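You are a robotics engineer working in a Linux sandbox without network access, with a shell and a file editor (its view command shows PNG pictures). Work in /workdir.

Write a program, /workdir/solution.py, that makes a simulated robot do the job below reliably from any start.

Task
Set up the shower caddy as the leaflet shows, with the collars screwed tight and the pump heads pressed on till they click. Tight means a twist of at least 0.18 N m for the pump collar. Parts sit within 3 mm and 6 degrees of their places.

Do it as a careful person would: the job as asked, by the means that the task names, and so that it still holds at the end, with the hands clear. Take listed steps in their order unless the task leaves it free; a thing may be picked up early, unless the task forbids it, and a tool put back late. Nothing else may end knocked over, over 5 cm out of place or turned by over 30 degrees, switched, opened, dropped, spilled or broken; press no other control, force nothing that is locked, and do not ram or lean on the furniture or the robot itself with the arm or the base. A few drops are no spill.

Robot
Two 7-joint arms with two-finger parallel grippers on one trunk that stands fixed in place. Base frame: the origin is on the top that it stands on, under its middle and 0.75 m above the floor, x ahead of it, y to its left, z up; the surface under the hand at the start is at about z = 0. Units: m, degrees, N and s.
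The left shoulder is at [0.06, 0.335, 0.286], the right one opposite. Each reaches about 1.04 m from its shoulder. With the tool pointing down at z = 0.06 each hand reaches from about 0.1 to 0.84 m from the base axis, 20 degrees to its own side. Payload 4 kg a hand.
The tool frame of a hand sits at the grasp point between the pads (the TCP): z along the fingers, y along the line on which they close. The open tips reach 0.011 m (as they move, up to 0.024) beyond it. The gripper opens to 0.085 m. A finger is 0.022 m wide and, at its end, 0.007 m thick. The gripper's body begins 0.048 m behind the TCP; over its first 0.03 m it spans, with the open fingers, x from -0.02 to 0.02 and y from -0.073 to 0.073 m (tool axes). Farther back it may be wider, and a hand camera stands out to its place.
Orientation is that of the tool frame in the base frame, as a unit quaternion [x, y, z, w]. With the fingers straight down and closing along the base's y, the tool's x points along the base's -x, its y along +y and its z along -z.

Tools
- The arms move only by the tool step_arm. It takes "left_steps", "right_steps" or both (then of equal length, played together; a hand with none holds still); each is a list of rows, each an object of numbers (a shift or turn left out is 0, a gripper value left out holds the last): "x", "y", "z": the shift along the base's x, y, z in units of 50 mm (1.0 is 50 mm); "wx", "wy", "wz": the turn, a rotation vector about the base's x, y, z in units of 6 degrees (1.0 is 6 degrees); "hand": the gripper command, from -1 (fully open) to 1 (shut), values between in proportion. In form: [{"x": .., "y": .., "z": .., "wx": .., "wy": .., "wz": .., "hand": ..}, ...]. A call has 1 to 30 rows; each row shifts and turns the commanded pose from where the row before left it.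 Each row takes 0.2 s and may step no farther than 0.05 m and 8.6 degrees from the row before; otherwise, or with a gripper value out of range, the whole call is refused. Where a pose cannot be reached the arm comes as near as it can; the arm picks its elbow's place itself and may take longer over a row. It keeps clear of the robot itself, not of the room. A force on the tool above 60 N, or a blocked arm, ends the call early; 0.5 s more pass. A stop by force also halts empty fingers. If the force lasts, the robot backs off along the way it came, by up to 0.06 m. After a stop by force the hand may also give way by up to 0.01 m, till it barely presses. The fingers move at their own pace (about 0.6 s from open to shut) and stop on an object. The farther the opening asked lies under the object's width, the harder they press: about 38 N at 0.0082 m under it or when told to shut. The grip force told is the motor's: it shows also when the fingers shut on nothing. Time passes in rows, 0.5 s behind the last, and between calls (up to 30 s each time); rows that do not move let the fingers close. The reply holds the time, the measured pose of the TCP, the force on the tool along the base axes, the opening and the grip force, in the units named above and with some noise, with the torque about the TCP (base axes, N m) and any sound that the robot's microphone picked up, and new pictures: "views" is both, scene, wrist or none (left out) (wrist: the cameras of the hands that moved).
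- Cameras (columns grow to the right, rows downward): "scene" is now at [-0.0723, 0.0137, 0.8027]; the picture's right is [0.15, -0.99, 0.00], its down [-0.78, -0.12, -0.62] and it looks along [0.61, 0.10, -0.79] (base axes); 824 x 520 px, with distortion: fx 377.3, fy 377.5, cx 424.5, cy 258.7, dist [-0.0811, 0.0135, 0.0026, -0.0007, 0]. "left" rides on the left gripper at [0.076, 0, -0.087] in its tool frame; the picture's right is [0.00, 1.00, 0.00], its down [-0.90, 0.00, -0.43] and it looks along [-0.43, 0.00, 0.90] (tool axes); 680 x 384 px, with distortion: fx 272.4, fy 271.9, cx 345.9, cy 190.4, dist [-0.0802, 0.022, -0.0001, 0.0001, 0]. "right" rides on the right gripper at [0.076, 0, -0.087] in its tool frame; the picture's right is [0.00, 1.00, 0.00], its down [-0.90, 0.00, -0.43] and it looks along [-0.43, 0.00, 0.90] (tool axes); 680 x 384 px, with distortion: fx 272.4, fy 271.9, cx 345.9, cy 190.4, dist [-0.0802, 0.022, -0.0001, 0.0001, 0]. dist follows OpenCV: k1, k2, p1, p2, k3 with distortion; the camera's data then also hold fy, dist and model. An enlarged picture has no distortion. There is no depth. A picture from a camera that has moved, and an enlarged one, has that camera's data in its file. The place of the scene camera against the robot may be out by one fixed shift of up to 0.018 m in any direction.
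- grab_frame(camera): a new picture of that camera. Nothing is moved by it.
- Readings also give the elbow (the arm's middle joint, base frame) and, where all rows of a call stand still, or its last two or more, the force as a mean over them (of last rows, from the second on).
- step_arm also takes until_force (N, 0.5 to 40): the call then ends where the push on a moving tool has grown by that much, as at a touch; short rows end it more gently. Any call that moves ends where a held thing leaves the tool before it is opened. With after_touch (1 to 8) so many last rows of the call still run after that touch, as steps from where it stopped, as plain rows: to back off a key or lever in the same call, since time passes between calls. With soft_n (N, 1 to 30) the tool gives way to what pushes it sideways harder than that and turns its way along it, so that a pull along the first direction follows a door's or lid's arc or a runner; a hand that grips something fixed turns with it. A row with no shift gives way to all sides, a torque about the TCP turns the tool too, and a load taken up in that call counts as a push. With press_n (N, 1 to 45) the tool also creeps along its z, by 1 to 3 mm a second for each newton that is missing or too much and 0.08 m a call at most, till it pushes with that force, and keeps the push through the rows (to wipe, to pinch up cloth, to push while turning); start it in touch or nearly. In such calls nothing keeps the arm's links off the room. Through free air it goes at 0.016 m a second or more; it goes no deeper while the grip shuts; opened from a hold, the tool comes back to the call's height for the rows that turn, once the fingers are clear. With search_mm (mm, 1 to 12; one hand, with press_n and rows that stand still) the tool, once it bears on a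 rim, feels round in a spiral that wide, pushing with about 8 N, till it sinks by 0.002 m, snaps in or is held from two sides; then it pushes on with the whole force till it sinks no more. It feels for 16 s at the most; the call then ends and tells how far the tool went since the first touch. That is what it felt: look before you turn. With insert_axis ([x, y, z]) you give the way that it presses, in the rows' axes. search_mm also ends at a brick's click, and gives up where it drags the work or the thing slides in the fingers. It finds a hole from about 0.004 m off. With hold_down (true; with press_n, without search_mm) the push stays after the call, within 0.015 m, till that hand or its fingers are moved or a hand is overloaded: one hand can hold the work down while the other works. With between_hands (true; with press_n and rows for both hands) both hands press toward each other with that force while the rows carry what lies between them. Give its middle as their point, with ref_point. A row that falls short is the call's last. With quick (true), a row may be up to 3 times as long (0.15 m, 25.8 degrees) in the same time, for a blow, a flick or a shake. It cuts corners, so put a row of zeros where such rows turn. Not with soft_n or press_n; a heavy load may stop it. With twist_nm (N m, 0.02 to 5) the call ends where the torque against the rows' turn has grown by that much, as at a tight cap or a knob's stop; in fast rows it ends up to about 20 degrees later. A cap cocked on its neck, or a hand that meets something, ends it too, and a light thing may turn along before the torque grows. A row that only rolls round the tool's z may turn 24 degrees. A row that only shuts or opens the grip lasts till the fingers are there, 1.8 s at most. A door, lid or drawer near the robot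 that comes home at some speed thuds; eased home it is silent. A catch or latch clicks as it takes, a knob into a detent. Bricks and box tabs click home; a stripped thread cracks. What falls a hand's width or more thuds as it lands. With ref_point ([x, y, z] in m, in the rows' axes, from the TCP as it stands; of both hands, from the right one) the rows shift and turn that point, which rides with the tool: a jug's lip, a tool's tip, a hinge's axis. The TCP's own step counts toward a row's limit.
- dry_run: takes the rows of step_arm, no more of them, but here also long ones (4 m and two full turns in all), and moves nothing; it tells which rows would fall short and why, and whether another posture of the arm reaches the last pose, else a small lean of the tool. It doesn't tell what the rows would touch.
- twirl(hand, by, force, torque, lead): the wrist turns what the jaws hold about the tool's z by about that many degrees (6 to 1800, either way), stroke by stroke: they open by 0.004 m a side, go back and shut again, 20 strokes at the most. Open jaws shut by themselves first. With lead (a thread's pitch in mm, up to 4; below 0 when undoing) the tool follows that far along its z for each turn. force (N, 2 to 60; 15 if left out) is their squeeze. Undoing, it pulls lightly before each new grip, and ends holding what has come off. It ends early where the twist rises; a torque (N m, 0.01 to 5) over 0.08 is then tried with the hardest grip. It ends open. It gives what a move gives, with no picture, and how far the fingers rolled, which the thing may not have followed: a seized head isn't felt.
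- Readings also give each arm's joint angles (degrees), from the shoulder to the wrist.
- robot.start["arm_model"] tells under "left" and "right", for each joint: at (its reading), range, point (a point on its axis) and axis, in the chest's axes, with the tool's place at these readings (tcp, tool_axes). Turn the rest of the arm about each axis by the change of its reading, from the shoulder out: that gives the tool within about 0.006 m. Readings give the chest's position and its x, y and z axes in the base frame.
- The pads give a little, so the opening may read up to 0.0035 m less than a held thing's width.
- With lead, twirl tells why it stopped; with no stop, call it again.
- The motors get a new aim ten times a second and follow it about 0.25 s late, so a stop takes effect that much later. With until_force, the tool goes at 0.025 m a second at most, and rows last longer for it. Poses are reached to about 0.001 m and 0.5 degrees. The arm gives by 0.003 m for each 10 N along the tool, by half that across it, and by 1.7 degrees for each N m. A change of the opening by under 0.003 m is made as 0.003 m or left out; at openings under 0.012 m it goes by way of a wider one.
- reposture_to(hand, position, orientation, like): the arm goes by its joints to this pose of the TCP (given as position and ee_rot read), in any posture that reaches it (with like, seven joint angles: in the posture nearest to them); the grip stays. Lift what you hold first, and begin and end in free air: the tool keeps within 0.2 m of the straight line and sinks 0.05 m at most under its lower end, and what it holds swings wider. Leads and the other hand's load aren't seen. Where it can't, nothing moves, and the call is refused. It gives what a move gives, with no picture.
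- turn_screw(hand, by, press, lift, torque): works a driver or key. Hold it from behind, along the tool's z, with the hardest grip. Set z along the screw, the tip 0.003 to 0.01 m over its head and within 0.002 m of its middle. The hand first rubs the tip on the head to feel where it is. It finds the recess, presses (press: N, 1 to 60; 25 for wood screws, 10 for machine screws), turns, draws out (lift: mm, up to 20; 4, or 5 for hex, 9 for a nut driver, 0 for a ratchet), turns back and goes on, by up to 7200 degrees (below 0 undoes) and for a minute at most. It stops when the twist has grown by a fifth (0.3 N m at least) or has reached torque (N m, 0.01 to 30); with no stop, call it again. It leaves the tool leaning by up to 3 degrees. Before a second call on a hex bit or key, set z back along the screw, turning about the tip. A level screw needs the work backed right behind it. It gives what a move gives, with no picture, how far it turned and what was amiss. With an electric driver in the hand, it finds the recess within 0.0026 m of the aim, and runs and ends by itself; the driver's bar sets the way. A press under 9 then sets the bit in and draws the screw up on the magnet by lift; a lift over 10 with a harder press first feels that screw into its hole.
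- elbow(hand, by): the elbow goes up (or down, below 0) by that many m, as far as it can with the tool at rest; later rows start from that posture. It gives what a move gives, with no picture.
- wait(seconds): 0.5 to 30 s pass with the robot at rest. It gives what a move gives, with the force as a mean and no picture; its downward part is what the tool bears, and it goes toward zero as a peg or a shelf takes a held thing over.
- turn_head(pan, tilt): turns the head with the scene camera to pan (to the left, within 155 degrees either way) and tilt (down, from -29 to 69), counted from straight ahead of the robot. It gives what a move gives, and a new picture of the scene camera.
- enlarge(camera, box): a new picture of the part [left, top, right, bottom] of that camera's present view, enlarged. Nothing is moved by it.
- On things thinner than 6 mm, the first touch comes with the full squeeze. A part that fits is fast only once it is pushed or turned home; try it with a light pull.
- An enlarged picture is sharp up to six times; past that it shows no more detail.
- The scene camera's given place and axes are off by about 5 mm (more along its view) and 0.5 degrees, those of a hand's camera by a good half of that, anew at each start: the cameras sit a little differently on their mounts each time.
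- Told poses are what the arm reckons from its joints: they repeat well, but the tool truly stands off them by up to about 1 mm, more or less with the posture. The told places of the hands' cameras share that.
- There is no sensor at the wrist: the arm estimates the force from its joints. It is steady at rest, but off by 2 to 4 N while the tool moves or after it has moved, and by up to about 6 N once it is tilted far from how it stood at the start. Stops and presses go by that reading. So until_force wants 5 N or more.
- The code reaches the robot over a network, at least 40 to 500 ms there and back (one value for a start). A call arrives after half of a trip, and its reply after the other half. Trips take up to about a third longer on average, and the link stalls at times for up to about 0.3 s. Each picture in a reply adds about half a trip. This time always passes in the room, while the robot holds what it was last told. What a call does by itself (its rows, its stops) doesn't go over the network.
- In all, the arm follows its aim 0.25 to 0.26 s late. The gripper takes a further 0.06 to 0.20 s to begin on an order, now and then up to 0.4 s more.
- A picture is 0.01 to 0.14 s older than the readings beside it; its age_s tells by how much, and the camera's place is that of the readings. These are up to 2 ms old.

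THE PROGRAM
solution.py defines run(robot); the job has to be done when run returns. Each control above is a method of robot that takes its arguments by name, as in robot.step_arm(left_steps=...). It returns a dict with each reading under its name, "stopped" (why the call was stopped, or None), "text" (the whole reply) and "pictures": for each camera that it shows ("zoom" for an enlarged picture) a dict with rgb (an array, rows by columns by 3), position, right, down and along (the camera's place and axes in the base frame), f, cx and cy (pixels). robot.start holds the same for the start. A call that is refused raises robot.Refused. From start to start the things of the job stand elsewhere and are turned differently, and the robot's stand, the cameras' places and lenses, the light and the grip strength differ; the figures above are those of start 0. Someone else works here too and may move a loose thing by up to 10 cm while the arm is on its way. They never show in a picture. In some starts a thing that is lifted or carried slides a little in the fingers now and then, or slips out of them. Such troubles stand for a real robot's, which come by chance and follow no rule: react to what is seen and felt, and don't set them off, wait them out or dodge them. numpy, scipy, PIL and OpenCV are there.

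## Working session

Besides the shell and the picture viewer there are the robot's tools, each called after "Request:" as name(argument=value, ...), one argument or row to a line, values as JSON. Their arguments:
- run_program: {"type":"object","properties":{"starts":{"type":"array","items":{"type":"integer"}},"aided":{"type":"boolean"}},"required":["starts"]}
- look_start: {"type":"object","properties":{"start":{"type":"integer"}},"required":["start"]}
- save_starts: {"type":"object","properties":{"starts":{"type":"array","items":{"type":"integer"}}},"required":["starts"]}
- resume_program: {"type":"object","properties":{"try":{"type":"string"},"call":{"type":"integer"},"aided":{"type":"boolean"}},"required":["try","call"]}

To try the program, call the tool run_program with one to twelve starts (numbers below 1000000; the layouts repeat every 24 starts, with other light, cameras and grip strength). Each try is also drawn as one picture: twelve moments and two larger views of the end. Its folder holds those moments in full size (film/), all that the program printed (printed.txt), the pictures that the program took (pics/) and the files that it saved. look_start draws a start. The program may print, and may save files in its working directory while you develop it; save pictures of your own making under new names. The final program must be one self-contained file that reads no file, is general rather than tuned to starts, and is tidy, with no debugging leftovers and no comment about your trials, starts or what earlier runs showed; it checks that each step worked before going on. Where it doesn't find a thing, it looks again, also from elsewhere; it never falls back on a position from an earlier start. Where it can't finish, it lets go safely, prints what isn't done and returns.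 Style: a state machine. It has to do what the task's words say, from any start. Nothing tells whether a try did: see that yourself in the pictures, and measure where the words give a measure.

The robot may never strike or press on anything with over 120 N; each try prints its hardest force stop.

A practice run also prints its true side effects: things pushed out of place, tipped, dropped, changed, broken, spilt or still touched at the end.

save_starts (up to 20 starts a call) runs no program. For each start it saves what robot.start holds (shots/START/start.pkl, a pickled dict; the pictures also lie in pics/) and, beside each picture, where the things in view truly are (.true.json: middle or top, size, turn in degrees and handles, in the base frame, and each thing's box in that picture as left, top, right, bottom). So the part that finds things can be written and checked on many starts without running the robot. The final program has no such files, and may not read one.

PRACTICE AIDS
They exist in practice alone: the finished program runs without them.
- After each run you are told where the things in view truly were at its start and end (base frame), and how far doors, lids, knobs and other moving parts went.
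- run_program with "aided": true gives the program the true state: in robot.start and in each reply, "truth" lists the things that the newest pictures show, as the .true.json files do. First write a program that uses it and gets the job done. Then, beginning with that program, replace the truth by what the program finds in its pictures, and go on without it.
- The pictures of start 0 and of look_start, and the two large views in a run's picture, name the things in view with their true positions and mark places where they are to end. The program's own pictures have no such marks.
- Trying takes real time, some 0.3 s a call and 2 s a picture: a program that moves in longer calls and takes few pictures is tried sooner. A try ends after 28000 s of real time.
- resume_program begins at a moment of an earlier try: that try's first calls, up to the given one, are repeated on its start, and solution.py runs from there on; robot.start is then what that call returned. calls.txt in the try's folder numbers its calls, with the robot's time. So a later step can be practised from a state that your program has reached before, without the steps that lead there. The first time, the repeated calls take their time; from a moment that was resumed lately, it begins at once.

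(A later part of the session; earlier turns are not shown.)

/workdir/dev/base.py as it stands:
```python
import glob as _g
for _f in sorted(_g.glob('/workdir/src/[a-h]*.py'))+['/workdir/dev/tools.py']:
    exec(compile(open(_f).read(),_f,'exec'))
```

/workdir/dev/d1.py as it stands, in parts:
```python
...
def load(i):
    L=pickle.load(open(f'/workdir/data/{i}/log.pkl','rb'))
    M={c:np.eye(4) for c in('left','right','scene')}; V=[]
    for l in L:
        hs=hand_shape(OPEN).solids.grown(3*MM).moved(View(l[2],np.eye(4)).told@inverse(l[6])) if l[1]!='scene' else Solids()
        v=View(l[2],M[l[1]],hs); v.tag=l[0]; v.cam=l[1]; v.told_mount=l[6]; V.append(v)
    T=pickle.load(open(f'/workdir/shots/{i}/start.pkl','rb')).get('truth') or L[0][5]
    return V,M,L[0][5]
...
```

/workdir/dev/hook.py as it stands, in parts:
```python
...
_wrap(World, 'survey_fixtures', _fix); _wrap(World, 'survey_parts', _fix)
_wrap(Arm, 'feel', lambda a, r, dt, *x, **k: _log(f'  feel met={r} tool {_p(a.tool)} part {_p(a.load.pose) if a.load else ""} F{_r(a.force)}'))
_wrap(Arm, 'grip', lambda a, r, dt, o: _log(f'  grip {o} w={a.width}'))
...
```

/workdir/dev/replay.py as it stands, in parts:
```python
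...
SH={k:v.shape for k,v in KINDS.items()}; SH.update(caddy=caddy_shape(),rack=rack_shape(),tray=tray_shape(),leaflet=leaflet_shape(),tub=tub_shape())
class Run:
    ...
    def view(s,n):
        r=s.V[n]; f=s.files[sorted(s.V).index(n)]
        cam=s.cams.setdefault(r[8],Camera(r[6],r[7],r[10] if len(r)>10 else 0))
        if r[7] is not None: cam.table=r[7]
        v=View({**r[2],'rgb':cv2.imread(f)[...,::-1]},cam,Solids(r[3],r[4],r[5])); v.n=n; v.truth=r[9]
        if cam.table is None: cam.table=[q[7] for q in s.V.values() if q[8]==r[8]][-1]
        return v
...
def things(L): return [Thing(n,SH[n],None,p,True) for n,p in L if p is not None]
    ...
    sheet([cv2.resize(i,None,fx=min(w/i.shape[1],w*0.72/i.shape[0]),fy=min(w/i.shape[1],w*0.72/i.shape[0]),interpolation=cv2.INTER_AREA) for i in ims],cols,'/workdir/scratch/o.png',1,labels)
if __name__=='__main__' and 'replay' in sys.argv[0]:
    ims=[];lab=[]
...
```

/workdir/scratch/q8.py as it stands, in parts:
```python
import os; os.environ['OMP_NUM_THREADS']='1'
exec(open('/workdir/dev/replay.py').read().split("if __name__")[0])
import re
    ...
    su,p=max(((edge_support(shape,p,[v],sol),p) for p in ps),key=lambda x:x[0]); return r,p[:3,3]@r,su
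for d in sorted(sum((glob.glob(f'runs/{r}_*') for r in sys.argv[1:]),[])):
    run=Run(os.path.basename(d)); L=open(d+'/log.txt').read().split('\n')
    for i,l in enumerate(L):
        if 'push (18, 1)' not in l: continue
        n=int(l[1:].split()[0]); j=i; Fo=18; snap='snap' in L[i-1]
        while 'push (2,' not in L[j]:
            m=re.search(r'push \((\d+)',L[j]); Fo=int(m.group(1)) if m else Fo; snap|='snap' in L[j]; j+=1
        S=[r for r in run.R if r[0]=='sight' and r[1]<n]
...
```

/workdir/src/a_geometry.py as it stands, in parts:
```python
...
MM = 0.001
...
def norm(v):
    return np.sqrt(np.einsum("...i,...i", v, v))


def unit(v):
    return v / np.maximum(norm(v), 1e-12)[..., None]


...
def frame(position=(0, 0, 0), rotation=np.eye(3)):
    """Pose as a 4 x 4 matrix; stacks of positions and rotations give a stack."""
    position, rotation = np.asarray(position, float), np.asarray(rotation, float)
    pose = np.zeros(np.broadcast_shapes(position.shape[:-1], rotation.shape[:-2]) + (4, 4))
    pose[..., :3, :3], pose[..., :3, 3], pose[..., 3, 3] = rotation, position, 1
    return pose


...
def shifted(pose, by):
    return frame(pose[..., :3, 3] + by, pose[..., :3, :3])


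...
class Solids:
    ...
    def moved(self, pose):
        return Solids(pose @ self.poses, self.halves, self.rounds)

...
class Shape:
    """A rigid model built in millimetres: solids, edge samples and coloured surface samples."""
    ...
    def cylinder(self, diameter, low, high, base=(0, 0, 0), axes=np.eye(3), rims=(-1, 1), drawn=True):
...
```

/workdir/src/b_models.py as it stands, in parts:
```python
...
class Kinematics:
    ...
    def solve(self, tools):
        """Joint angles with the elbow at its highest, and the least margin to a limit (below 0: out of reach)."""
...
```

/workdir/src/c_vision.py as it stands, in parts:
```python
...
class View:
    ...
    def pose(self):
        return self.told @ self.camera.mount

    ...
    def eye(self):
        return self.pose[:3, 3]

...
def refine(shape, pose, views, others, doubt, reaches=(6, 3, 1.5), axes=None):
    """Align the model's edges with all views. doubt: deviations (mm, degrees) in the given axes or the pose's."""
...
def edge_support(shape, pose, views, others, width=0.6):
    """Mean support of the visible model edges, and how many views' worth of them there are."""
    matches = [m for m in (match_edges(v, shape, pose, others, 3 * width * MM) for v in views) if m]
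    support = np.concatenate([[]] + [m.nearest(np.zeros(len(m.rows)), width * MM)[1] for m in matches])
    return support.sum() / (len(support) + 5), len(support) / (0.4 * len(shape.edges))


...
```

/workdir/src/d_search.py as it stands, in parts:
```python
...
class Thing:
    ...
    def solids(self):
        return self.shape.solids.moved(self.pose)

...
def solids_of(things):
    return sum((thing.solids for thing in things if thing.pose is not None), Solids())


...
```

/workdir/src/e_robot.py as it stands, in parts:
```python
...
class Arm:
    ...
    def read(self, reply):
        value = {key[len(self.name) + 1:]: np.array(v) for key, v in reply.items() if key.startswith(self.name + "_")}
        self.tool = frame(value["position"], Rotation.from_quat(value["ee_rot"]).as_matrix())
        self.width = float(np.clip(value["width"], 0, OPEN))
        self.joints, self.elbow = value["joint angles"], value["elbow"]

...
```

```bash
cd /workdir && cat > scratch/q9.py <<'EOF'
import os; os.environ['OMP_NUM_THREADS']='1'
exec(open('/workdir/dev/replay.py').read().split("if __name__")[0])
import re
STEM=Shape("white",1.5).cylinder(14,8,18,rims=(1,)).cylinder(9,18,26.8,rims=()).cylinder(7,26.8,34,rims=())
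def across(shape,pose,v,sol):
    r=unit(np.cross(pose[:3,3]-v.eye,Z)); ax=np.c_[r,np.cross(Z,r),Z]
    ps=[refine(shape,shifted(pose,d*MM*r),[v],sol,(2,0.01,2,.01,.01,.01),(2.5,1.5,1.2,1.2),ax) for d in (-2,0,2)]
    su,p=max(((edge_support(shape,p,[v],sol),p) for p in ps),key=lambda x:x[0]); return r,p[:3,3]@r,su
OUT=[]
for d in sorted(sum((glob.glob(f'runs/{r}_*') for r in sys.argv[1:]),[])):
    run=Run(os.path.basename(d)); L=open(d+'/log.txt').read().split('\n')
    for i,l in enumerate(L):
        if 'push (18, 1)' not in l: continue
        n=int(l[1:].split()[0]); j=i; Fo=18; snap='snap' in L[i-1]
        while 'push (2,' not in L[j]:
            m=re.search(r'push \((\d+)',L[j]); Fo=int(m.group(1)) if m else Fo; snap|='snap' in L[j]; j+=1
        S=[r for r in run.R if r[0]=='sight' and r[1]<n]
        h=[r for r in S if r[2]=='head'][-1]; b=[r for r in S if r[2].endswith('bottle')][-1]
        oth=things(h[5]); target=b[4][:3,3]; tube=min((t for t in oth if t.name=='tube'),key=lambda t:norm((t.pose[:3,3]-target)[:2]))
        ms=[]
        for k in h[8]:
            v=run.view(k); r,ph,sh=across(SH['head'],h[4],v,solids_of(oth))
            _,ps,ss=across(STEM,frame(np.r_[h[4][:2,3],tube.pose[2,3]]),v,solids_of([t for t in oth if t is not tube])+SH['head'].solids.moved(h[4]))
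            ms.append((r,ps-target@r,ph-h[4][:3,3]@r,sh,ss))
        tr=run.V[h[8][1]][9]
        th=[t for t in tr if 'head' in t['name'] and norm(np.array(t['centre'])-h[4][:3,3])<0.03]
        tb=[t for t in tr if 'bottle' in t['name'] and norm((np.array(t['centre'])-target)[:2])<0.02]
        tt=[t for t in tr if 'tube' in t['name'] and norm((np.array(t['centre'])-target)[:2])<0.02]
        tools=[np.array(eval(re.search(r'tool (\[[^\]]*\])',x).group(1))) for x in L[i-6:j+1] if 'feel met' in x or 'push (' in x]
        OUT.append(dict(d=d,F=Fo if snap else 99,ms=ms,head=h[4],target=target,th=th,tb=tb,tt=tt,tools=tools,tool=h[7]['tool']))
        if '041' in d: break
pickle.dump(OUT,open('scratch/q9.pkl','wb')); print(len(OUT))
EOF
time python3 scratch/q9.py 029 030 031 034 041
cat > scratch/q10.py <<'EOF'
import pickle,numpy as np
np.set_printoptions(precision=1,suppress=True)
O=pickle.load(open('/workdir/scratch/q9.pkl','rb'))
for o in O:
    A=np.eye(2)/1.2**2;b=np.zeros(2)
    for r,s,h,sh,ss in o['ms']:
        if min(sh[0],ss[0])>0.38: A+=np.outer(r[:2],r[:2])/0.4**2; b+=r[:2]*(s-h)*1000/0.4**2
    c=np.linalg.solve(A,b); R=o['head'][:2,:2]; sd=np.linalg.eigvalsh(A)[0]**-.5
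    t=''
    if o['th'] and o['tt']:
        hm=o['head'][:3,:3]@np.array([.0105,0,.01])+o['head'][:3,3]
        e=(np.array(o['tt'][0]['centre'])-o['target']-(np.array(o['th'][0]['centre'])-hm))[:2]*1000; t=str(e@R)
    print(o['F'],o['d'][5:].ljust(13),'corr',c@R,f'sd{sd:.1f}','contact',(o['tools'][1]-o['tools'][0])[:2]@R,'TRUE',t)
EOF
python3 scratch/q10.py
```

```text
74
30 029_start58   corr [ 0.3 -0.6] sd0.4 contact [ 0.7 -0.4] TRUE [ 0.1 -0.6]
30 029_start58   corr [ 0.1 -0.2] sd0.4 contact [-1.1 -0.8] TRUE 
22 029_start58   corr [ 0.1 -0.2] sd0.4 contact [-0.1 -1.4] TRUE 
34 029_start63   corr [-0.3 -0.9] sd1.1 contact [-1.5  0.4] TRUE [-0.6 -0.5]
30 029_start63   corr [-0.5 -0.2] sd0.9 contact [-0.2  0.7] TRUE 
38 029_start63   corr [-0.7  0.5] sd0.5 contact [-0.  -0.5] TRUE 
30 029_start65   corr [-0.5 -1. ] sd0.4 contact [-0.   0.3] TRUE [-1.6 -0.9]
22 029_start65   corr [ 0.5 -0.4] sd0.4 contact [0.  1.7] TRUE 
30 029_start65   corr [ 1.3 -0.2] sd0.6 contact [-0.2 -0.2] TRUE 
30 029_start66   corr [-0.3  0.4] sd0.9 contact [-0.2 -0.3] TRUE [-0.8  0.6]
26 029_start66   corr [-0.1  0.3] sd1.0 contact [-0.5 -1.6] TRUE 
30 029_start66   corr [-0.7  0.4] sd0.5 contact [-2.1  0.1] TRUE 
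26 029_start72   corr [-0.4 -0.2] sd0.5 contact [-1.1  0.7] TRUE [ 0.2 -0.4]
30 029_start72   corr [-0.2  0.3] sd0.5 contact [-0.8  0.4] TRUE 
30 029_start72   corr [0.1 0. ] sd0.5 contact [-0.4  0.4] TRUE 
99 030_start55   corr [0.1 0.2] sd0.6 contact [-0.9  0. ] TRUE [-0.1  0.7]
34 030_start55   corr [-0.6  0.1] sd0.6 contact [0.3 0.9] TRUE 
30 030_start55   corr [0.1 0.5] sd0.5 contact [-0.3  1.4] TRUE 
22 030_start61   corr [ 0.5 -0.2] sd0.5 contact [0.8 0.1] TRUE 
30 030_start61   corr [-0.3  0.4] sd0.4 contact [0.9 0.7] TRUE 
38 030_start61   corr [ 0.5 -0.1] sd0.4 contact [ 1.3 -0.8] TRUE [-0.2 -0.1]
22 030_start73   corr [ 0.6 -0.9] sd0.4 contact [-0.  -0.2] TRUE 
22 030_start73   corr [ 0.3 -0. ] sd0.4 contact [-1.1 -0.2] TRUE 
26 030_start73   corr [ 0.4 -0.4] sd0.4 contact [-0.3 -0.8] TRUE [ 0.4 -1. ]
99 030_start78   corr [-0.7 -0.7] sd0.5 contact [0.7 0.2] TRUE [-0.6 -0.3]
42 030_start78   corr [-0.9 -0.1] sd0.6 contact [0.6 1.2] TRUE 
30 030_start78   corr [-0.5 -0.7] sd0.6 contact [0.6 0.4] TRUE 
30 030_start83   corr [-0.  -0.4] sd0.5 contact [-0.5 -0.9] TRUE [-0.  -0.3]
26 030_start83   corr [0.1 0.4] sd0.6 contact [-0.2 -0.4] TRUE 
34 030_start83   corr [-0.6 -0.1] sd0.6 contact [ 0.5 -0.7] TRUE 
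30 030_start86   corr [-0.1 -0.9] sd1.1 contact [-0.1 -0.5] TRUE [ 0.5 -0.6]
34 030_start86   corr [-0.2 -0.5] sd1.1 contact [-0.8  0.4] TRUE 
22 030_start86   corr [-0.4 -0. ] sd0.9 contact [-1.7 -0.7] TRUE 
30 030_start87   corr [-0.3 -0.3] sd1.0 contact [ 0.6 -0.1] TRUE [-1.1 -0.2]
34 030_start87   corr [-0.6  0.7] sd0.9 contact [ 0.6 -0.4] TRUE 
22 030_start87   corr [-0.4 -0.5] sd0.8 contact [0.3 0.5] TRUE 
26 031_start100  corr [-0.3  0.3] sd0.9 contact [0.5 0.1] TRUE [-0.5  0.1]
26 031_start100  corr [-0.  0.] sd1.0 contact [-0.8 -0.2] TRUE 
99 031_start100  corr [-0.1 -0.3] sd1.0 contact [ 1.3 -1.4] TRUE 
34 031_start88   corr [-0.1 -0.2] sd1.2 contact [0.1 1.4] TRUE 
26 031_start88   corr [-0.2 -0.4] sd1.1 contact [0.7 0.8] TRUE 
22 031_start88   corr [-0.6 -0.5] sd1.0 contact [-0.4 -0.3] TRUE [-0.7 -0.6]
99 031_start91   corr [-0.5 -0.5] sd0.5 contact [1.5 0.4] TRUE [0.2 0. ]
22 031_start91   corr [-0.4 -0.1] sd0.5 contact [ 0.9 -0.2] TRUE 
99 031_start91   corr [-0.3  0.2] sd0.6 contact [ 0. -1.] TRUE 
26 031_start92   corr [ 0.2 -0.7] sd0.4 contact [-0.7  0.5] TRUE 
22 031_start92   corr [ 0.4 -0.6] sd0.4 contact [ 0.1 -0.2] TRUE 
26 031_start92   corr [-0.2 -0.2] sd0.4 contact [0.5 1.8] TRUE [ 0.1 -0.1]
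22 031_start93   corr [-0.8 -0.6] sd0.5 contact [1.3 0.3] TRUE [-1.2 -0.6]
34 031_start93   corr [-0.5  0.5] sd0.6 contact [0. 0.] TRUE 
99 031_start93   corr [-1.1  0.1] sd0.6 contact [0.  0.6] TRUE 
34 031_start94   corr [ 0.2 -0.5] sd0.5 contact [0.2 0.7] TRUE 
30 031_start94   corr [-1.  -0.2] sd0.5 contact [-0.9 -1.3] TRUE 
26 031_start94   corr [0.3 0.2] sd0.5 contact [-1.  -1.5] TRUE [-0.3  0. ]
99 031_start98   corr [-0.4 -0.3] sd0.4 contact [0.5 0.1] TRUE [-0.7 -0.3]
30 031_start98   corr [-0.  -0.3] sd0.4 contact [-1.   0.3] TRUE 
30 031_start98   corr [-0.   0.2] sd0.4 contact [-1.6 -1.4] TRUE 
30 034_start100  corr [-0.1  0.2] sd0.8 contact [1.4 0.2] TRUE [-0.2  0.8]
26 034_start100  corr [-0.1 -0.1] sd1.0 contact [0.2 0.2] TRUE 
26 034_start100  corr [ 0.1 -0. ] sd1.1 contact [-0.1 -0.6] TRUE 
99 034_start101  corr [0.4 0.2] sd0.7 contact [-0.5  1.2] TRUE 
30 034_start101  corr [ 0.3 -0.1] sd0.6 contact [-1.5 -0.4] TRUE [ 0.  -0.2]
22 034_start101  corr [0.8 0.4] sd0.6 contact [-0.5  0.8] TRUE 
22 034_start102  corr [-0.5  0.3] sd0.5 contact [-0.1 -0.4] TRUE [-0.6 -0.4]
99 034_start102  corr [-0.1 -0.1] sd1.2 contact [-0.5  0.7] TRUE 
22 034_start102  corr [ 0.7 -0.6] sd0.6 contact [ 0.  -0.4] TRUE 
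99 034_start103  corr [ 0.8 -0.2] sd0.6 contact [0.9 0.8] TRUE [ 1.5 -0.3]
99 034_start103  corr [0. 0.] sd1.2 contact [ 1.  -0.8] TRUE 
99 034_start103  corr [0. 0.] sd1.2 contact [0.2 0.8] TRUE 
99 034_start103  corr [0. 0.] sd1.2 contact [-0.5  1. ] TRUE 
22 034_start104  corr [-0.7  0.1] sd1.1 contact [ 0.5 -0.8] TRUE 
22 034_start104  corr [-0.2  0.3] sd1.1 contact [-0.5  0.3] TRUE 
26 034_start104  corr [-0.1  0.5] sd1.2 contact [ 0.8 -1. ] TRUE [ 0.4 -0. ]
99 041_start125  corr [-1.7 -0.3] sd0.4 contact [-1.6  0.8] TRUE [-1.8 -0.3]
real	0m19.345s
user	0m18.680s
sys	0m0.361s
```

```bash
cd /workdir && cat > scratch/q11.py <<'EOF'
import pickle,numpy as np
np.set_printoptions(precision=1,suppress=True,linewidth=200)
O=pickle.load(open('/workdir/scratch/q9.pkl','rb'))
D=[]
for o in O:
    tt=(o['target']-o['head'][:3,3]+o['tool'][:3,3])[:2]*1000
    rad=o['tool'][:2,3]
    D.append([o['tools'][k][:2]-tt for k in (0,1,2,-2,-1)])
    if o['F']==99 or len(D)<12: print(o['F'],o['d'][5:].ljust(13),*D[-1])
D=np.array(D); print(np.sqrt((D**2).sum(2).mean(0)).round(2), D.mean(0))
EOF
python3 scratch/q11.py; grep -h -B12 -A3 "push (18, 1)" runs/034_start103/log.txt | cut -c1-260 | head -40
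```

```text
30 029_start58   [ 0.3 -0.2] [0.6 0.6] [0.4 0.6] [0.5 0.8] [1.  0.8]
30 029_start58   [-0.3  1. ] [0.7 0.1] [ 0.5 -0.2] [0.6 0.2] [-0.  -0.1]
22 029_start58   [-0.5  0.2] [0.9 0.4] [0.3 0. ] [0.1 0.2] [-0.4 -0.1]
34 029_start63   [ 0.6 -0.5] [-0.5  0.6] [-0.4  0.4] [0.1 0.4] [-1.4  0.6]
30 029_start63   [ 0.3 -0.1] [0.5 0.6] [-0.3  0.5] [-0.5  0.4] [-0.6  0.5]
38 029_start63   [0.4 0.5] [0.1 0.1] [-0.2  0.3] [ 0.2 -1.2] [-0.1 -0.3]
30 029_start65   [0.5 0.2] [0.2 0.3] [ 0.3 -0.4] [ 0.1 -0.5] [ 0.1 -0.1]
22 029_start65   [ 0.8 -0.4] [-0.8  0.2] [0.5 0.4] [0.3 0.1] [-0.8  0.4]
30 029_start65   [0.4 0.1] [ 0.5 -0.1] [0.5 0.6] [1.2 0.3] [ 0.3 -0.3]
30 029_start66   [0.1 0.1] [0.4 0.3] [ 0.5 -0.3] [ 0.6 -0.6] [ 0.8 -0.2]
26 029_start66   [-0.4 -0.5] [0.5 0.9] [0.5 0.6] [ 0.5 -0. ] [-0.   0.2]
99 030_start55   [-0.5  0.3] [0.1 1. ] [0.6 1. ] [1.5 2.6] [0.3 0.7]
99 030_start78   [-0.   0.1] [0.4 0.7] [0.4 0.6] [2.1 1.1] [-0.1  0.3]
99 031_start100  [-0.7  0.5] [ 0.8 -0.7] [ 1.6 -0.4] [ 2.6 -0.6] [ 1.3 -0.5]
99 031_start91   [-0.2 -0.2] [0.6 1.1] [1.2 0.8] [2.3 1.9] [0.5 0.8]
99 031_start91   [0.2 0.7] [ 0.9 -0. ] [0.5 0.2] [1.7 1.7] [-0.5 -0.6]
99 031_start93   [0.3 0.3] [-0.1  0.8] [0.4 1.3] [1.4 2.1] [-0.3  0.3]
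99 031_start98   [ 0.3 -0.1] [0.2 0.4] [0.6 0.4] [1.7 1.7] [-0.5  0.6]
99 034_start101  [-0.3  0.6] [0.9 0.2] [ 0.5 -0.1] [1.8 0.5] [-0.4 -0.9]
99 034_start102  [0.6 0.3] [-0.2  0.5] [0.2 0.4] [2.3 1.9] [-1.4  0.3]
99 034_start103  [0.2 0.6] [ 0.3 -0.6] [0.1 0.7] [1.6 1.9] [-0.7 -1.2]
99 034_start103  [0.5 0. ] [-0.8 -0.3] [-2.5  2. ] [-2.5  2. ] [-2.5  1.8]
99 034_start103  [-0.2  0.1] [ 0.3 -0.5] [-2.4  2.4] [-2.4  2.4] [-2.5  2. ]
99 034_start103  [-0.3  0.2] [0.8 0. ] [-2.5  3. ] [-2.5  3. ] [-3.1  3.1]
99 041_start125  [-0.7 -0.9] [ 0.9 -0.2] [ 0.7 -0.2] [ 2.9 -3. ] [ 0.5 -0.9]
[0.6 0.8 1.  1.5 1. ] [[ 0.   0.1]
 [ 0.4  0. ]
 [ 0.2  0.2]
 [ 0.5  0.3]
 [-0.1  0.1]]
[271 868s]   grip 0.05 w=0.0503
[274 870s]   sight collar #[273, 274] d[-0.3, -0.6, -0.1] r[-1.2, -1.0, 0.0] p0.71 (0.70:1.3/0.69:1.2) c-0.10
[274 870s] == head right cost 0.5 lean 0 w 24 open 0.04/0.04 from [525.2, 194.5, 21.9] y-2.0 t0.0 cpu 0s real 1375s
[280 884s]   sight head #[279, 280] d[0.6, 0.5, -0.3] r[-0.0, -0.2, -0.5] p0.77 (0.76:1.5/0.74:1.6) c0.63 TRUE[-0.5, -0.5, 0.7] t0 y88.0
[281 889s]   feel met=False tool [525.6, 194.9, 49.4] y177.3 t179.6 part  F[0.7, -0.4, 1.2]
[282 891s]   grip 0 w=0.0236
[288 901s]   held head #[287, 288] firm p0.77 loose p0.77 [-0.1, 0.1, -0.3] [-0.2, -0.3, -0.6] firm (0.78:1.3/0.69:0.9) TRUE[0.7, 1.0, 0.7] t1 y-37.0
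[288 901s]   sight caddy #[287] d[-0.2, 0.1, 0.1] r[-0.0, 0.0, 0.1] p0.78 (0.78:0.2) c-0.14 TRUE[-0.2, -0.5, -1.3] t0 y-38.0
[288 901s]   sight teal bottle #[287] d[0.2, -0.1, 0.0] r[0.0, 0.0, 0.5] p0.73 (0.73:0.2) c0.79 TRUE[0.4, -0.1, 0.3] t0 y-127.0
[289 905s]   feel met=False tool [391.7, 26.9, 187.1] y51.8 t179.9 part [391.8, 26.7, 159.0] y-128.0 t0.1 F[0.7, -1.5, 2.0]
[290 907s]     step_arm right {'until_force': 6} stopped in row 5 (right hand): FORCE as the tool got F [1.0, -1.8, 1.7] w 0.0236
[290 907s]   feel met=True tool [391.8, 25.7, 180.8] y51.8 t179.9 part [391.9, 25.5, 152.7] y-128.0 t0.1 F[1.0, -1.8, 1.7]
[291 908s]   push (18, 1) {} tool [391.6, 27.0, 178.4] y51.8 t179.2 part [392.0, 27.0, 150.3] y-128.0 t0.8 F[1.1, -2.1, 16.8]
[292 910s]   push (22, 1) {} tool [391.7, 27.0, 177.3] y51.8 t179.1 part [392.1, 27.1, 149.2] y-128.0 t0.9 F[0.1, -1.6, 21.3]
[293 912s]   push (26, 1) {} tool [392.9, 28.4, 175.5] y51.8 t178.6 part [393.5, 28.7, 147.4] y-128.0 t1.4 F[3.0, 0.1, 24.5]
[294 914s]   push (30, 1) {} tool [393.1, 28.6, 175.2] y51.8 t178.4 part [393.7, 28.9, 147.1] y-128.0 t1.5 F[2.2, -1.2, 29.7]
--
[507 1330s]   look [0.39, 0.03, 0.11] #507 eye [0.41, 0.15, 0.32] 3s
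[508 1330s]   note collar [380.6, 25.7, 135.6] y-10.7 t86.6 p0.23 c-0.55 s-0.38
[509 1330s]   sight caddy #[505, 507, 509] d[-0.2, 0.0, 0.0] r[-0.0, 0.1, 0.0] p0.68 (0.47:0.1/0.56:0.3/0.71:1.5) c0.24 TRUE[-0.3, -0.3, -1.3] t0 y-38.0
[509 1330s] == head left cost 1.1 lean 13 w 24 open 0.04/0.04 from [530.7, 513.7, 0.0] y88.0 t0.0 cpu 1s real 2115s
[513 1342s]   sight head #[512, 513] d[0.5, 0.1, 0.1] r[0.1, 0.2, -0.0] p0.75 (0.79:1.4/0.60:0.8) c0.24
[514 1347s]   feel met=False tool [530.9, 511.3, 28.0] y88.3 t167.0 part  F[0.9, -1.7, 0.3]
[515 1348s]   grip 0 w=0.0236
[521 1361s]   held head #[520, 521] firm p0.69 loose p0.70 [-0.2, 0.1, 0.3] [1.4, -1.2, -0.6] firm (0.73:1.3/0.57:0.9)
[521 1361s]   sight caddy #[520] d[0.3, 0.4, -0.5] r[-0.0, -0.0, 0.0] p0.62 (0.62:0.7) c0.48 TRUE[-0.6, -0.7, -0.7] t0 y-38.0
[521 1361s]   sight teal bottle #[520] d[-3.3, 0.4, 0.0] r[-0.0, -0.0, -0.2] p0.28 (0.28:0.2) c-0.39 UNFIT
[522 1365s]   feel met=False tool [391.0, 29.1, 187.3] y-128.2 t166.5 part [389.1, 26.9, 158.7] y-128.1 t0.1 F[0.2, -2.3, 0.7]
[523 1367s]   feel met=False tool [389.7, 28.8, 174.5] y-128.2 t167.2 part [388.0, 26.8, 145.9] y-128.2 t0.7 F[-0.4, -1.0, 1.5]
[524 1369s]   push (18, 1) {} tool [388.0, 31.1, 152.1] y-128.2 t167.2 part [386.3, 29.1, 123.5] y-128.2 t0.7 F[1.7, -2.1, 2.3]
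[525 1372s]   push (2, 1.8, 0.18) {} tool [388.0, 30.9, 154.1] y-128.2 t167.2 part [386.3, 28.9, 125.5] y-128.2 t0.7 F[0.5, -2.4, 0.5]
[526 1373s]   grip 0.04 w=0.0395
[529 1375s]   sight head #[528, 529] d[0.1, -0.9, -1.0] r[4.6, -1.7, 3.2] p0.23 (0.26:1.4/0.19:1.7) c-0.68 UNFIT
--
[583 1488s]   look [0.38, 0.02, 0.17] #583 eye [0.43, -0.23, 0.26] 7s
[584 1493s]   held head #[578, 579, 581, 583] firm p0.63 loose p0.70 [-0.5, 2.0, -0.5] [-7.0, -0.9, -0.2] SLID (0.71:1.2/0.56:0.9/0.65:1.5/0.71:1.3)
[584 1493s]   sight caddy #[578] d[0.4, 0.6, -0.4] r[-0.0, -0.0, -0.1] p0.61 (0.61:0.4) c0.30 TRUE[-0.7, -0.8, -0.8] t0 y-38.0
[584 1493s]   sight teal bottle #[578] d[-3.4, 0.3, 0.0] r[-0.0, -0.0, -0.3] p0.27 (0.27:0.2) c-0.40 UNFIT
[587 1497s]   held head #[586, 587] firm p0.67 loose p0.68 [0.0, 0.6, -0.1] [-1.3, -0.5, -0.7] firm (0.70:1.2/0.56:0.9)
[587 1497s]   sight caddy #[586] d[-0.1, -0.1, -0.4] r[-0.0, -0.0, 0.1] p0.63 (0.63:0.5) c0.49 TRUE[-0.5, -0.6, -0.9] t0 y-38.0
```

```bash
cd /workdir && cat > scratch/q12.py <<'EOF'
import pickle,numpy as np
np.set_printoptions(precision=1,suppress=True,linewidth=200)
O=pickle.load(open('/workdir/scratch/q9.pkl','rb'))
R=[]
for o in O:
    dz=(o['tool'][2,3]-o['head'][2,3])*1000
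    h=np.array([t[2]-dz-149 for t in o['tools'][1:-1]]); R.append((h[1],o['F'],o['d'][5:],h))
for r in sorted(R,key=lambda r:-r[0])[:22]: print(*r[1:])
EOF
python3 scratch/q12.py; sed -n 1,140p src/d_search.py
```

```text
42 030_start78 [  4.6   4.    0.2  -0.6  -0.8  -1.   -5.4 -17.1]
30 030_start78 [ 4.   3.8  3.3 -0.4 -3.3]
34 029_start63 [ 3.9  3.7  2.4 -1.3 -2.4 -7. ]
26 031_start92 [ 3.7  3.6  3.3 -4.3]
34 030_start83 [ 4.1  3.6  1.   0.2 -1.1 -6.2]
99 030_start78 [ 3.9  3.5  1.   0.1 -1.1 -1.4 -6.6]
34 030_start86 [ 4.2  3.5  0.5 -0.3 -0.4 -5.8]
34 031_start88 [ 4.3  3.4  3.2 -0.4 -1.6 -8. ]
99 031_start91 [ 4.   3.4  0.6 -0.4 -0.9 -1.8 -7.5]
26 031_start92 [ 4.2  3.4  3.2 -4.1]
34 030_start55 [ 3.7  3.4  0.8 -0.2 -0.7 -5. ]
99 031_start91 [ 4.7  3.4  1.2 -0.2 -0.9 -1.2 -6.9]
99 041_start125 [ 3.5  3.4  3.3  2.3  2.3 -1.1 -1.3 -5.5]
99 031_start98 [ 3.8  3.3  0.3 -0.1 -1.2 -1.9 -7.5]
26 031_start88 [ 3.9  3.3  3.  -4.4]
30 034_start100 [ 4.5  3.2  0.5 -0.7 -3.5]
26 029_start66 [ 3.7  3.2  3.3 -4.7]
26 029_start72 [ 3.4  3.1 -3.  -4.5]
22 030_start87 [ 3.9  3.  -4.6]
30 029_start63 [ 4.1  3.   2.9 -0.8 -4.9]
99 034_start102 [  3.5   3.    0.4  -0.4  -1.6  -1.9  -5.1 -14. ]
30 029_start66 [ 3.2  3.   2.9 -0.1 -4.6]


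# ------------------------------------------------------------ finding things

BACKGROUND = frozenset(("table", "wood", "floor", "other"))
SURE = 0.42  # the edge support from which a finding is believed
UPSET = 6  # the odds from which a part is believed to be the other way up
UPRIGHT = np.eye(3)[None]
ON_ANY_FACE = np.array([np.eye(3), turn(X, 90), turn(X, -90), turn(Y, 90), turn(Y, -90), turn(X, 180)])


@dataclass(eq=False)
class Thing:
    name: str
    shape: Shape
    rests: np.ndarray = None  # the few ways in which a fixture can stand; a part may lie anyhow
    pose: np.ndarray = None
    sure: bool = False
    last: np.ndarray = None  # its pose when it was lost
    scene: View = None  # the table as it was when a hand last came for it

    def lose(self):
        self.last, self.pose, self.sure = self.pose, None, False

    @property
    def solids(self):
        return self.shape.solids.moved(self.pose)

    @property
    def middle(self):
        return apply(self.pose, self.shape.middle)


def solids_of(things):
    return sum((thing.solids for thing in things if thing.pose is not None), Solids())


class Surroundings:
    """The known things as they bear on the search for one more."""

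    def __init__(self, shape, others):
        self.doubt = 0.1 if "wood" in shape.colours else 0.5  # how much another part's colour speaks against
        self.solids = solids_of(others)
        self.alike = solids_of(t for t in others if t.shape.colours & shape.colours).grown(2 * MM)
        self.boards = solids_of(t for t in others if "wood" in t.shape.colours)

    def heights(self, points):
        """Height of the table, or of the level thing, under each point."""
        level = self.solids.only(self.solids.poses[:, 2, 2] > 0.999)
        tops = level.poses[:, 2, 3:] + level.halves[:, 2:]
        over = (level.grown(Z).distances(points) < 0) & (tops < points[:, 2] + 0.01)
        return (over * tops).max(0, initial=0)

    def awkwardness(self, hulls):
        """How far each set of hull points floats in the air or sinks into table and boards."""
        points = hulls.reshape(-1, 3)
        gap, sunk = (np.minimum(solids.near(points, 0.01).distances(points).min(0, initial=1), points[:, 2])
                     .reshape(len(hulls), -1).min(1) for solids in (self.solids, self.boards))
        return np.clip(gap - 2 * MM, 0, 0.02) + np.maximum(-sunk - 1.5 * MM, 0)


class Patch:
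    """A square cut of one view round a place, holding what speaks for a shape at two levels of blur."""
    SIZE = 128

    def __init__(self, view, shape, around, middle, radius):
        along, distance = unit(middle - view.eye), norm(middle - view.eye)
        right = unit(np.cross(view.pose[:3, 1], along))
        pose = frame(view.eye, np.c_[right, np.cross(along, right), along])
        self.back, self.focal = inverse(pose), self.SIZE / 2 * distance / radius
        ticks = (np.arange(self.SIZE) + 0.5 - self.SIZE / 2) / self.focal
        rays = np.stack([*np.meshgrid(ticks, ticks), np.ones((self.SIZE,) * 2)], -1)
        points = apply(pose, rays * distance)
        pixels, depths = view.project(points)
        inside = view.contains(pixels) & (depths > 0.5 * distance)
        coarse = points[::2, ::2].reshape(-1, 3)

        def first_hit(solids):
            apart = norm(np.cross(solids.poses[:, :3, 3] - view.eye, along)) - norm(solids.halves)
            hits = solids.only(apart < 2 * radius).entries(view.eye, coarse).min(0, initial=9)
            return np.kron(hits.reshape(self.SIZE // 2, -1), np.ones((2, 2))) * distance

        def cut(image):
            width = 2 * int(view.focal[0] / self.focal / 2 + 0.3) + 1
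            return sample(cv2.blur(image, (width, width)) if width > 1 else image, pixels).astype(np.float32)

        depth = np.where(inside, first_hit(around.solids + view.robot) + 4 * MM, 0)
        depth[[0, -1]] = depth[:, [0, -1]] = 0
        colour = cut(view.chance(shape.colours))
        ground = cut(view.chance(BACKGROUND - shape.colours))
        region = colour - ground - around.doubt * (1 - colour - ground)
        explained = first_hit(around.alike) < 8 * distance
        region = np.minimum(region, np.where(explained, -0.1, 1))
        layers = np.dstack([np.log(cut(view.rgb) + 25), 0.4 * colour])
        layers = cv2.GaussianBlur(layers, (0, 0), 0.6)
        gx, gy = (cv2.Sobel(layers, -1, *order) / 8 for order in ((1, 0), (0, 1)))
        grain = np.dstack([(gx * gx - gy * gy).sum(2), (2 * gx * gy).sum(2)])
        grain *= (np.where(explained, 0.3, 1) / (norm(grain) + 0.06 ** 2)).astype(np.float32)[..., None]
        self.depth = depth.astype(np.float32).ravel()
        self.regions = [cv2.GaussianBlur(region, (0, 0), s).astype(np.float32).ravel() for s in (2.5, 0.8)]
        self.grains = [(cv2.GaussianBlur(grain, (0, 0), s) * gain).reshape(-1, 2).T.copy()
                       for s, gain in ((3, 1.5), (1, 1))]
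        self.share = (depth > distance - radius)[32:96, 32:96].mean()

    def look_up(self, x, y, z):
        """Index of each point's pixel and whether the point shows there."""
        scale = np.float32(self.focal) / np.maximum(z, 0.01)
        column, row = (np.clip(c * scale + self.SIZE / 2, 0, self.SIZE - 1).astype(np.int32) for c in (x, y))
        index = row * self.SIZE + column
        return index, z < self.depth[index]

    def tally(self, poses, skin, edges, level):
        """For each pose: colour evidence, area in view, edge evidence and edges in view."""
        local = (self.back @ poses).astype(np.float32)
        rows, origin = np.moveaxis(local[:, :3, :3], 1, 0), local[:, :3, 3].T[..., None]
        eye = inverse(local)[:, :3, 3].astype(np.float32)

        def lean(points, normals):
            return eye @ normals.T - (points * normals).sum(1)

        x, y, z = rows @ skin[:, :3].T + origin
        index, shows = self.look_up(x, y, z)
        area = np.maximum(lean(skin[:, :3], skin[:, 3:6]), 0) / np.sqrt(x * x + y * y + z * z) * skin[:, 6]
        area *= shows / np.maximum(area.sum(1, keepdims=True), skin[:, 6].sum() / 4)
        colour = (area * self.regions[level][index]).sum(1)
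        barrel = ~edges[:, 6:9].any(1)
        points = edges[:, :3] + 0.75 * edges[:, 12:13] * (edges[:, 6:9] + edges[:, 9:12])
        x, y, z = rows @ points.T + origin
        tx, ty = rows[:2] @ edges[:, 3:6].T
        length = np.sqrt(tx * tx + ty * ty) + 1e-6
        tx, ty, swell = tx / length, ty / length, edges[:, 12] * barrel
        index, shows = self.look_up(x - swell * ty, y + swell * tx, z - 2 * swell)
        seen = shows * length * (barrel | (lean(points, edges[:, 6:9]) > 0) | (lean(points, edges[:, 9:12]) > 0))
        even, odd = self.grains[level]
        edge = (seen * (even[index] * (ty * ty - tx * tx) - odd[index] * 2 * tx * ty)).sum(1)
        whole = 0.55 * len(edges)
        return np.array([colour, area.sum(1), edge / whole, seen.sum(1) / whole])


@dataclass
```

```bash
cd /workdir && sed -n 140,260p src/d_search.py; cat dev/stop2.py; cat dev/offline.py; cat scratch/mk.py dev/p21.py | head -60
```

```text
@dataclass
class Finding:
    pose: np.ndarray
    score: float
    colour: float  # from -1 to 1: how well the colour fits where the thing shows
    edge: float  # from 0 to 1: how well its edges show
    seen: float  # in how many whole views it shows
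    support: float = 0.0  # from 0 to 1: how well the edges fit at full resolution

    @property
    def merit(self):
        return max(self.score, 0.2) * self.support * (1 if self.colour > -0.2 else 0.1)

    @property
    def plausible(self):
        """Whether it is worth a closer look."""
        return self.support > (0.2 if self.colour > 0 else SURE + 0.1) and self.colour > -0.2

    @property
    def fits(self):
        """Whether it bears out a thing that was expected there."""
        return self.support > (0.33 if self.colour > 0.1 else SURE) and self.colour > -0.33


def best_views(views, around, middle, radius, count=4):
    """The few views that show a place largest and least hidden, from different sides."""
    probes = middle + 0.5 * radius * np.vstack([np.eye(3), -np.eye(3)[:2]])
    worth = np.zeros(len(views))
    for i, view in enumerate(views):
        shown = view.contains(view.project(probes)[0])
        if shown.any():
            shown &= ~(around.solids + view.robot).hide(view.eye, probes + 0.7 * radius * unit(view.eye - middle))
            worth[i] = shown.mean() ** 2 * min(view.focal[0] * radius / norm(view.eye - middle), 50)
    sights, chosen = np.array([view.eye for view in views]) - middle, []
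    while len(chosen) < count and worth.max() > 0:
        chosen.append(worth.argmax())
        worth *= np.minimum(0.1 + angle_between(sights, sights[chosen[-1]]) / 30, 1)
        worth[chosen] = 0
    return [views[i] for i in chosen]


class Search:
    """Hill climbing over many guesses of one thing's pose near a place."""
    ROUNDS = ((50, 10, 0.16, 0), (24, 16, 0.1, 0), (14, 24, 0.07, 0), (10, 32, 0.04, 1), (6, 40, 0.025, 1),
              (3, 50, 0.012, 1))  # guesses kept, tries for each, step size, level of sharpness

    def __init__(self, thing, views, around, middle, spread):
        self.thing, self.shape, self.around = thing, thing.shape, around
        self.middle, self.spread = middle, spread
        self.views = best_views(views, around, middle, self.shape.radius)
        patches = (Patch(view, self.shape, around, middle, 1.15 * self.shape.radius + 1.5 * spread)
                   for view in self.views)
        self.patches = [patch for patch in patches if patch.share > 0.1]
        self.skin, self.edges = thinned(self.shape.skin, 150), thinned(self.shape.edges, 260)
        self.hull = self.shape.hull[ConvexHull(self.shape.hull).vertices]

    def tally(self, poses, level):
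        return sum((patch.tally(poses, self.skin, self.edges, level) for patch in self.patches),
                   np.zeros((4, len(poses))))

    def scores(self, poses, level, heed=1.0):
        colour, _, edge, _ = self.tally(poses, level)
        score = (heed * self.shape.trust * colour + 1.5 * edge) / max(len(self.patches), 1) ** 0.5
        if self.thing.rests is None:
            score += 0.12 * poses[:, 2, 2] - self.around.awkwardness(apply(poses, self.hull)) / 0.02
        return score

    def guesses(self, count):
        if self.thing.rests is None:
            rests = ON_ANY_FACE[np.maximum(RANDOM.integers(-4, 6, count), 0)]
            tilts = RANDOM.normal(size=(count, 3)) * RANDOM.choice([0, 0, 0.2, 0.2, 0.5], (count, 1))
            rests = rotation_of(tilts) @ rests
        else:
            rests = self.thing.rests[RANDOM.integers(len(self.thing.rests), size=count)]
        poses = frame(rotation=turn(Z, RANDOM.uniform(0, 360, count)) @ rests)
        middles = self.middle + RANDOM.normal(size=(count, 3)) * self.spread / 2
        poses[:, :3, 3] = middles - spin(poses, self.shape.middle)
        floor = 0
        if self.thing.rests is None:
            floor = self.around.heights(middles) * RANDOM.choice([0, 1, 1], count)
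            aloft = self.middle[2] - self.shape.radius > 0.012 or len(self.around.solids.near(self.middle[None], 0.02))
            lowest = apply(poses, self.hull)[..., 2].min(1)
            floor = np.where(aloft & (RANDOM.random(count) < 0.3), np.maximum(lowest, 0), floor)
            poses[:, 2, 3] += floor - lowest
        else:
            poses[:, 2, 3] -= apply(poses, self.hull)[..., 2].min(1) - self.hull[:, 2].min()
        return poses

    def varied(self, poses, tries, size):
        steps = RANDOM.normal(size=(len(poses), tries, 6)) * size * RANDOM.uniform(0.3, 1.3, (len(poses), tries, 1))
        steps[:, 0] = 0
        steps[..., :3] *= 0.7 * self.shape.radius
        if self.thing.rests is None:
            steps[:, ::2, 2:5] = 0
        else:
            steps[..., 2:5] = 0
        centre = frame(self.shape.middle)
        return nudged((poses @ centre)[:, None], steps) @ inverse(centre)

    def best(self, known=(), heed=1.0):
        """Climb from random and known poses; heed scales the weight of the colour."""
        poses = np.concatenate([self.guesses(1500), np.reshape(known, (-1, 4, 4))])
        scores = self.scores(poses, 0, heed)
        scores[1500:] = np.inf
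        body = frame(self.shape.solids.poses[0, :3, 3])
        flips = body @ frame(rotation=turn(np.eye(3), np.full(3, 180))) @ inverse(body)
        for keep, tries, size, level in self.ROUNDS:
            poses = poses[np.argsort(-scores)[:keep]]
            if keep == 10:
                poses = np.concatenate([poses, poses[0] @ flips[0 if self.thing.rests is None else 2:]])
            tried = self.varied(poses, tries, size)
            scores = self.scores(tried.reshape(-1, 4, 4), level, heed).reshape(-1, tries)
            poses, scores = tried[np.arange(len(tried)), scores.argmax(1)], scores.max(1)
        return self.judge(poses[scores.argmax()])

    def judge(self, pose):
        colour, area, edge, edges = self.tally(pose[None], 1)[:, 0]
        return Finding(pose, self.scores(pose[None], 1)[0], colour / (area + 0.05), edge / (edges + 0.05), area)

    def laid_flat(self, pose):
        """The pose set down on its nearest face, if it is close to that."""


_choose = Job.choose
def _ch(s):
    n = sum(t.done for t in s.steps); s.n0 = getattr(s, 'n0', n)
    return State.DONE if n > s.n0 else _choose(s)
Job.choose = _ch
exec(open('/workdir/dev/replay.py').read().split("if __name__")[0])
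class FR:
    Refused=KeyError
    def __init__(s,start): s.start=start
def job_at(run,n,name=None):
    r=[r for r in run.R if r[0]=='state' and r[1]<=n and name in (None,r[2])][-1]
    job=Job(FR(run.R[0][1])); w=job.world; d=r[7]
    for t,(_,p) in zip(w.fixtures+w.parts,r[3]): t.pose=p
    for t,s,l in zip(w.parts,d['sure'],d.get('last',[None]*19)): t.sure,t.last=s,l
    for st,(i,fast,done) in zip(job.steps,d['steps']):
        st.part=None if i is None else w.parts[i]; st.fast,st.done=fast,done
        if st.part: w.placed.append(st.part)
    for c,(m,t) in zip([job.rig.scene]+[a.camera for a in job.rig.arms],d['mounts']): c.mount[:]=m; c.table=t
    for a,(tool,j,wd),(i,hold,hw) in zip(job.rig.arms,r[4],d['loads']):
        a.tool,a.joints,a.width=tool,j,wd; a.elbow=a.kinematics.elbows(tool); a.load=None if i is None else w.parts[i]; a.hold,a.held_width=hold,hw
    w.tray.shape=tray_shape(); w.unknown=Solids(); w.table=Table.__new__(Table); w.table.sides=r[5]
    job.step=job.steps[r[6]]; job.surveyed=True
    return job
import sys
s=open('/workdir/dev/p21.py').read()
open('/workdir/solution.py','w').write(s.replace('HAND',sys.argv[1]).replace('BODY',sys.argv[2]))
import numpy as np
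def run(robot):
    H='HAND'
    def st(rows,**k):
        r=robot.step_arm(**{H+'_steps':rows},**k)
        print(k.get('press_n',''),'t%.1f'%r['t'],np.round(np.array(r[H+'_position'])*1000,1),r[H+'_ft_force'],r[H+'_width'],r[H+'_grip_force'],[l for l in r['text'].split('\n') if l.startswith('heard')],(r['stopped'] or '')[:50]); return r
    def tr(n=1):
        out=''
        for i in range(n):
            r=robot.enlarge(camera=H,box=[200,100,500,384])
            c=[t for t in r['truth'] if t['name']=='pump head']
            out+=' | t%.1f '%r.get('t',0)+(f"{np.round(np.array(c[0]['centre'])*1000).astype(int).tolist()} t{c[0].get('tilt')} y{c[0].get('yaw')}" if c else 'none')
        print('   ',out)
    def push(f,s,k=0.16,**o):
        r=np.array(robot.start[H+"_position"])-(0.06,0.335 if H=="left" else -0.335,0); r[2]=0; a=-k*r/np.linalg.norm(r)-(0,0,1)
        return st([{} for _ in range(round(s/0.2))],press_n=f,insert_axis=(a/np.linalg.norm(a)).tolist(),**o)
    BODY
```

```bash
cd /workdir && cat >> scratch/q11.py <<'EOF'
a,b,c=D[:,0].ravel(),D[:,1].ravel(),D[:,2].ravel()
print('corr',np.corrcoef([a,b,c]).round(2)[0].tolist(),'slope',np.polyfit(a,b,1).round(2).tolist(), 'rms a+b',np.std(a+b).round(2),np.std(a).round(2),np.std(b).round(2))
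EOF
python3 scratch/q11.py | tail -1; grep -n "def as_rows" -A16 src/*.py; grep -n "def paced" -A14 src/*.py; grep -n "def viewpoints" -A40 src/f_planning.py
```

```text
corr [1.0, -0.39, -0.12] slope [-0.49, 0.26] rms a+b 0.52 0.41 0.51
src/b_models.py:288:def as_rows(start, poses):
src/b_models.py-289-    rows = []
src/b_models.py-290-    for pose in poses:
src/b_models.py-291-        twist = difference(pose, start)
src/b_models.py-292-        values = np.r_[twist[:3] / 0.05, np.degrees(twist[3:]) / 6]
src/b_models.py-293-        rows.append(dict(zip(("x", "y", "z", "wx", "wy", "wz"), values.tolist())))
src/b_models.py-294-        start = pose
src/b_models.py-295-    return rows
src/b_models.py:278:def paced(start, end, extra_turns=0, stride=0.048):
src/b_models.py-279-    """The poses of the rows of one straight move that starts and ends gently."""
src/b_models.py-280-    _, (length, angle) = sweep(start, end, extra_turns, np.ones(1))
src/b_models.py-281-    need = max(length / stride, angle / 8.3)
src/b_models.py-282-    for count in itertools.count(1):
src/b_models.py-283-        speeds = np.minimum(1, 0.36 * np.minimum(np.arange(count) + 1, np.arange(count, 0, -1)))
src/b_models.py-284-        if speeds.sum() >= need:
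src/b_models.py-285-            return sweep(start, end, extra_turns, np.cumsum(speeds) / speeds.sum())[0]
src/b_models.py-286-
src/b_models.py-287-
src/b_models.py-288-def as_rows(start, poses):
src/b_models.py-289-    rows = []
src/b_models.py-290-    for pose in poses:
src/b_models.py-291-        twist = difference(pose, start)
src/b_models.py-292-        values = np.r_[twist[:3] / 0.05, np.degrees(twist[3:]) / 6]
492:def viewpoints(arm, space, hiders, middle, probes, distance, slants, taken=(), variety=0.0):
493-    """Tool poses for a look at some points, best first, with their costs. taken: camera poses of earlier looks."""
494-    angles = np.array(list(itertools.product(range(0, 360, 20), slants, range(0, 360, 60))), float)
495-    rotations = turn(Z, angles[:, 0]) @ turn(Y, 180 - angles[:, 1]) @ turn(Z, angles[:, 2])
496-    cameras = frame(middle - distance * rotations[..., 2], rotations @ turn(X, -8))
497-    tools = cameras @ inverse(arm.mount)
498-    cost = posture_cost(arm.kinematics, tools) + norm(tools[:, :3, 3] - arm.tool[:3, 3])
499-    cost += np.abs(arm.kinematics.solve(tools)[0][:, 6] - arm.joints[6]) / 200
500-    cost += 30 * np.maximum(0.2 - np.minimum(tools[:, 0, 3], arm.kinematics.wrist(tools)[:, 0]), 0)
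501-    for pose in taken:
502-        cost += 4 * np.exp(-(angle_between(middle - cameras[:, :3, 3], middle - pose[:3, 3]) / 25) ** 2)
503-        cost += variety * np.exp(-(angle_between(cameras[:, :3, 0], pose[:3, 0]) / 70) ** 2)
504-    cost += np.repeat([8 * hiders.hide(eye, probes).mean() for eye in cameras[::6, :3, 3]], 6)
505-    points, needs = hand_points(arm.opening, coarse=True)
506-    for i in np.argsort(cost)[:np.isfinite(cost).sum()]:
507-        if min((space.gaps(tools[i, None], points) - needs).min(), space.arm_gaps(tools[i, None])[0]) > 0.012:
508-            yield cost[i], arm, tools[i]
```

```bash
cd /workdir && python3 scratch/mk.py left "
    print(robot.wait(seconds=0.5)['text'])
    for i in range(4): print(np.round(np.array(robot.wait(seconds=0.5)['left_position'])*1000,1))
    for i in range(5): st([{}])
    for i in range(8): st([{'z':0.04}])
    for i in range(8): st([{'z':-0.04}],until_force=6)
"
```

```text
(no output)
```

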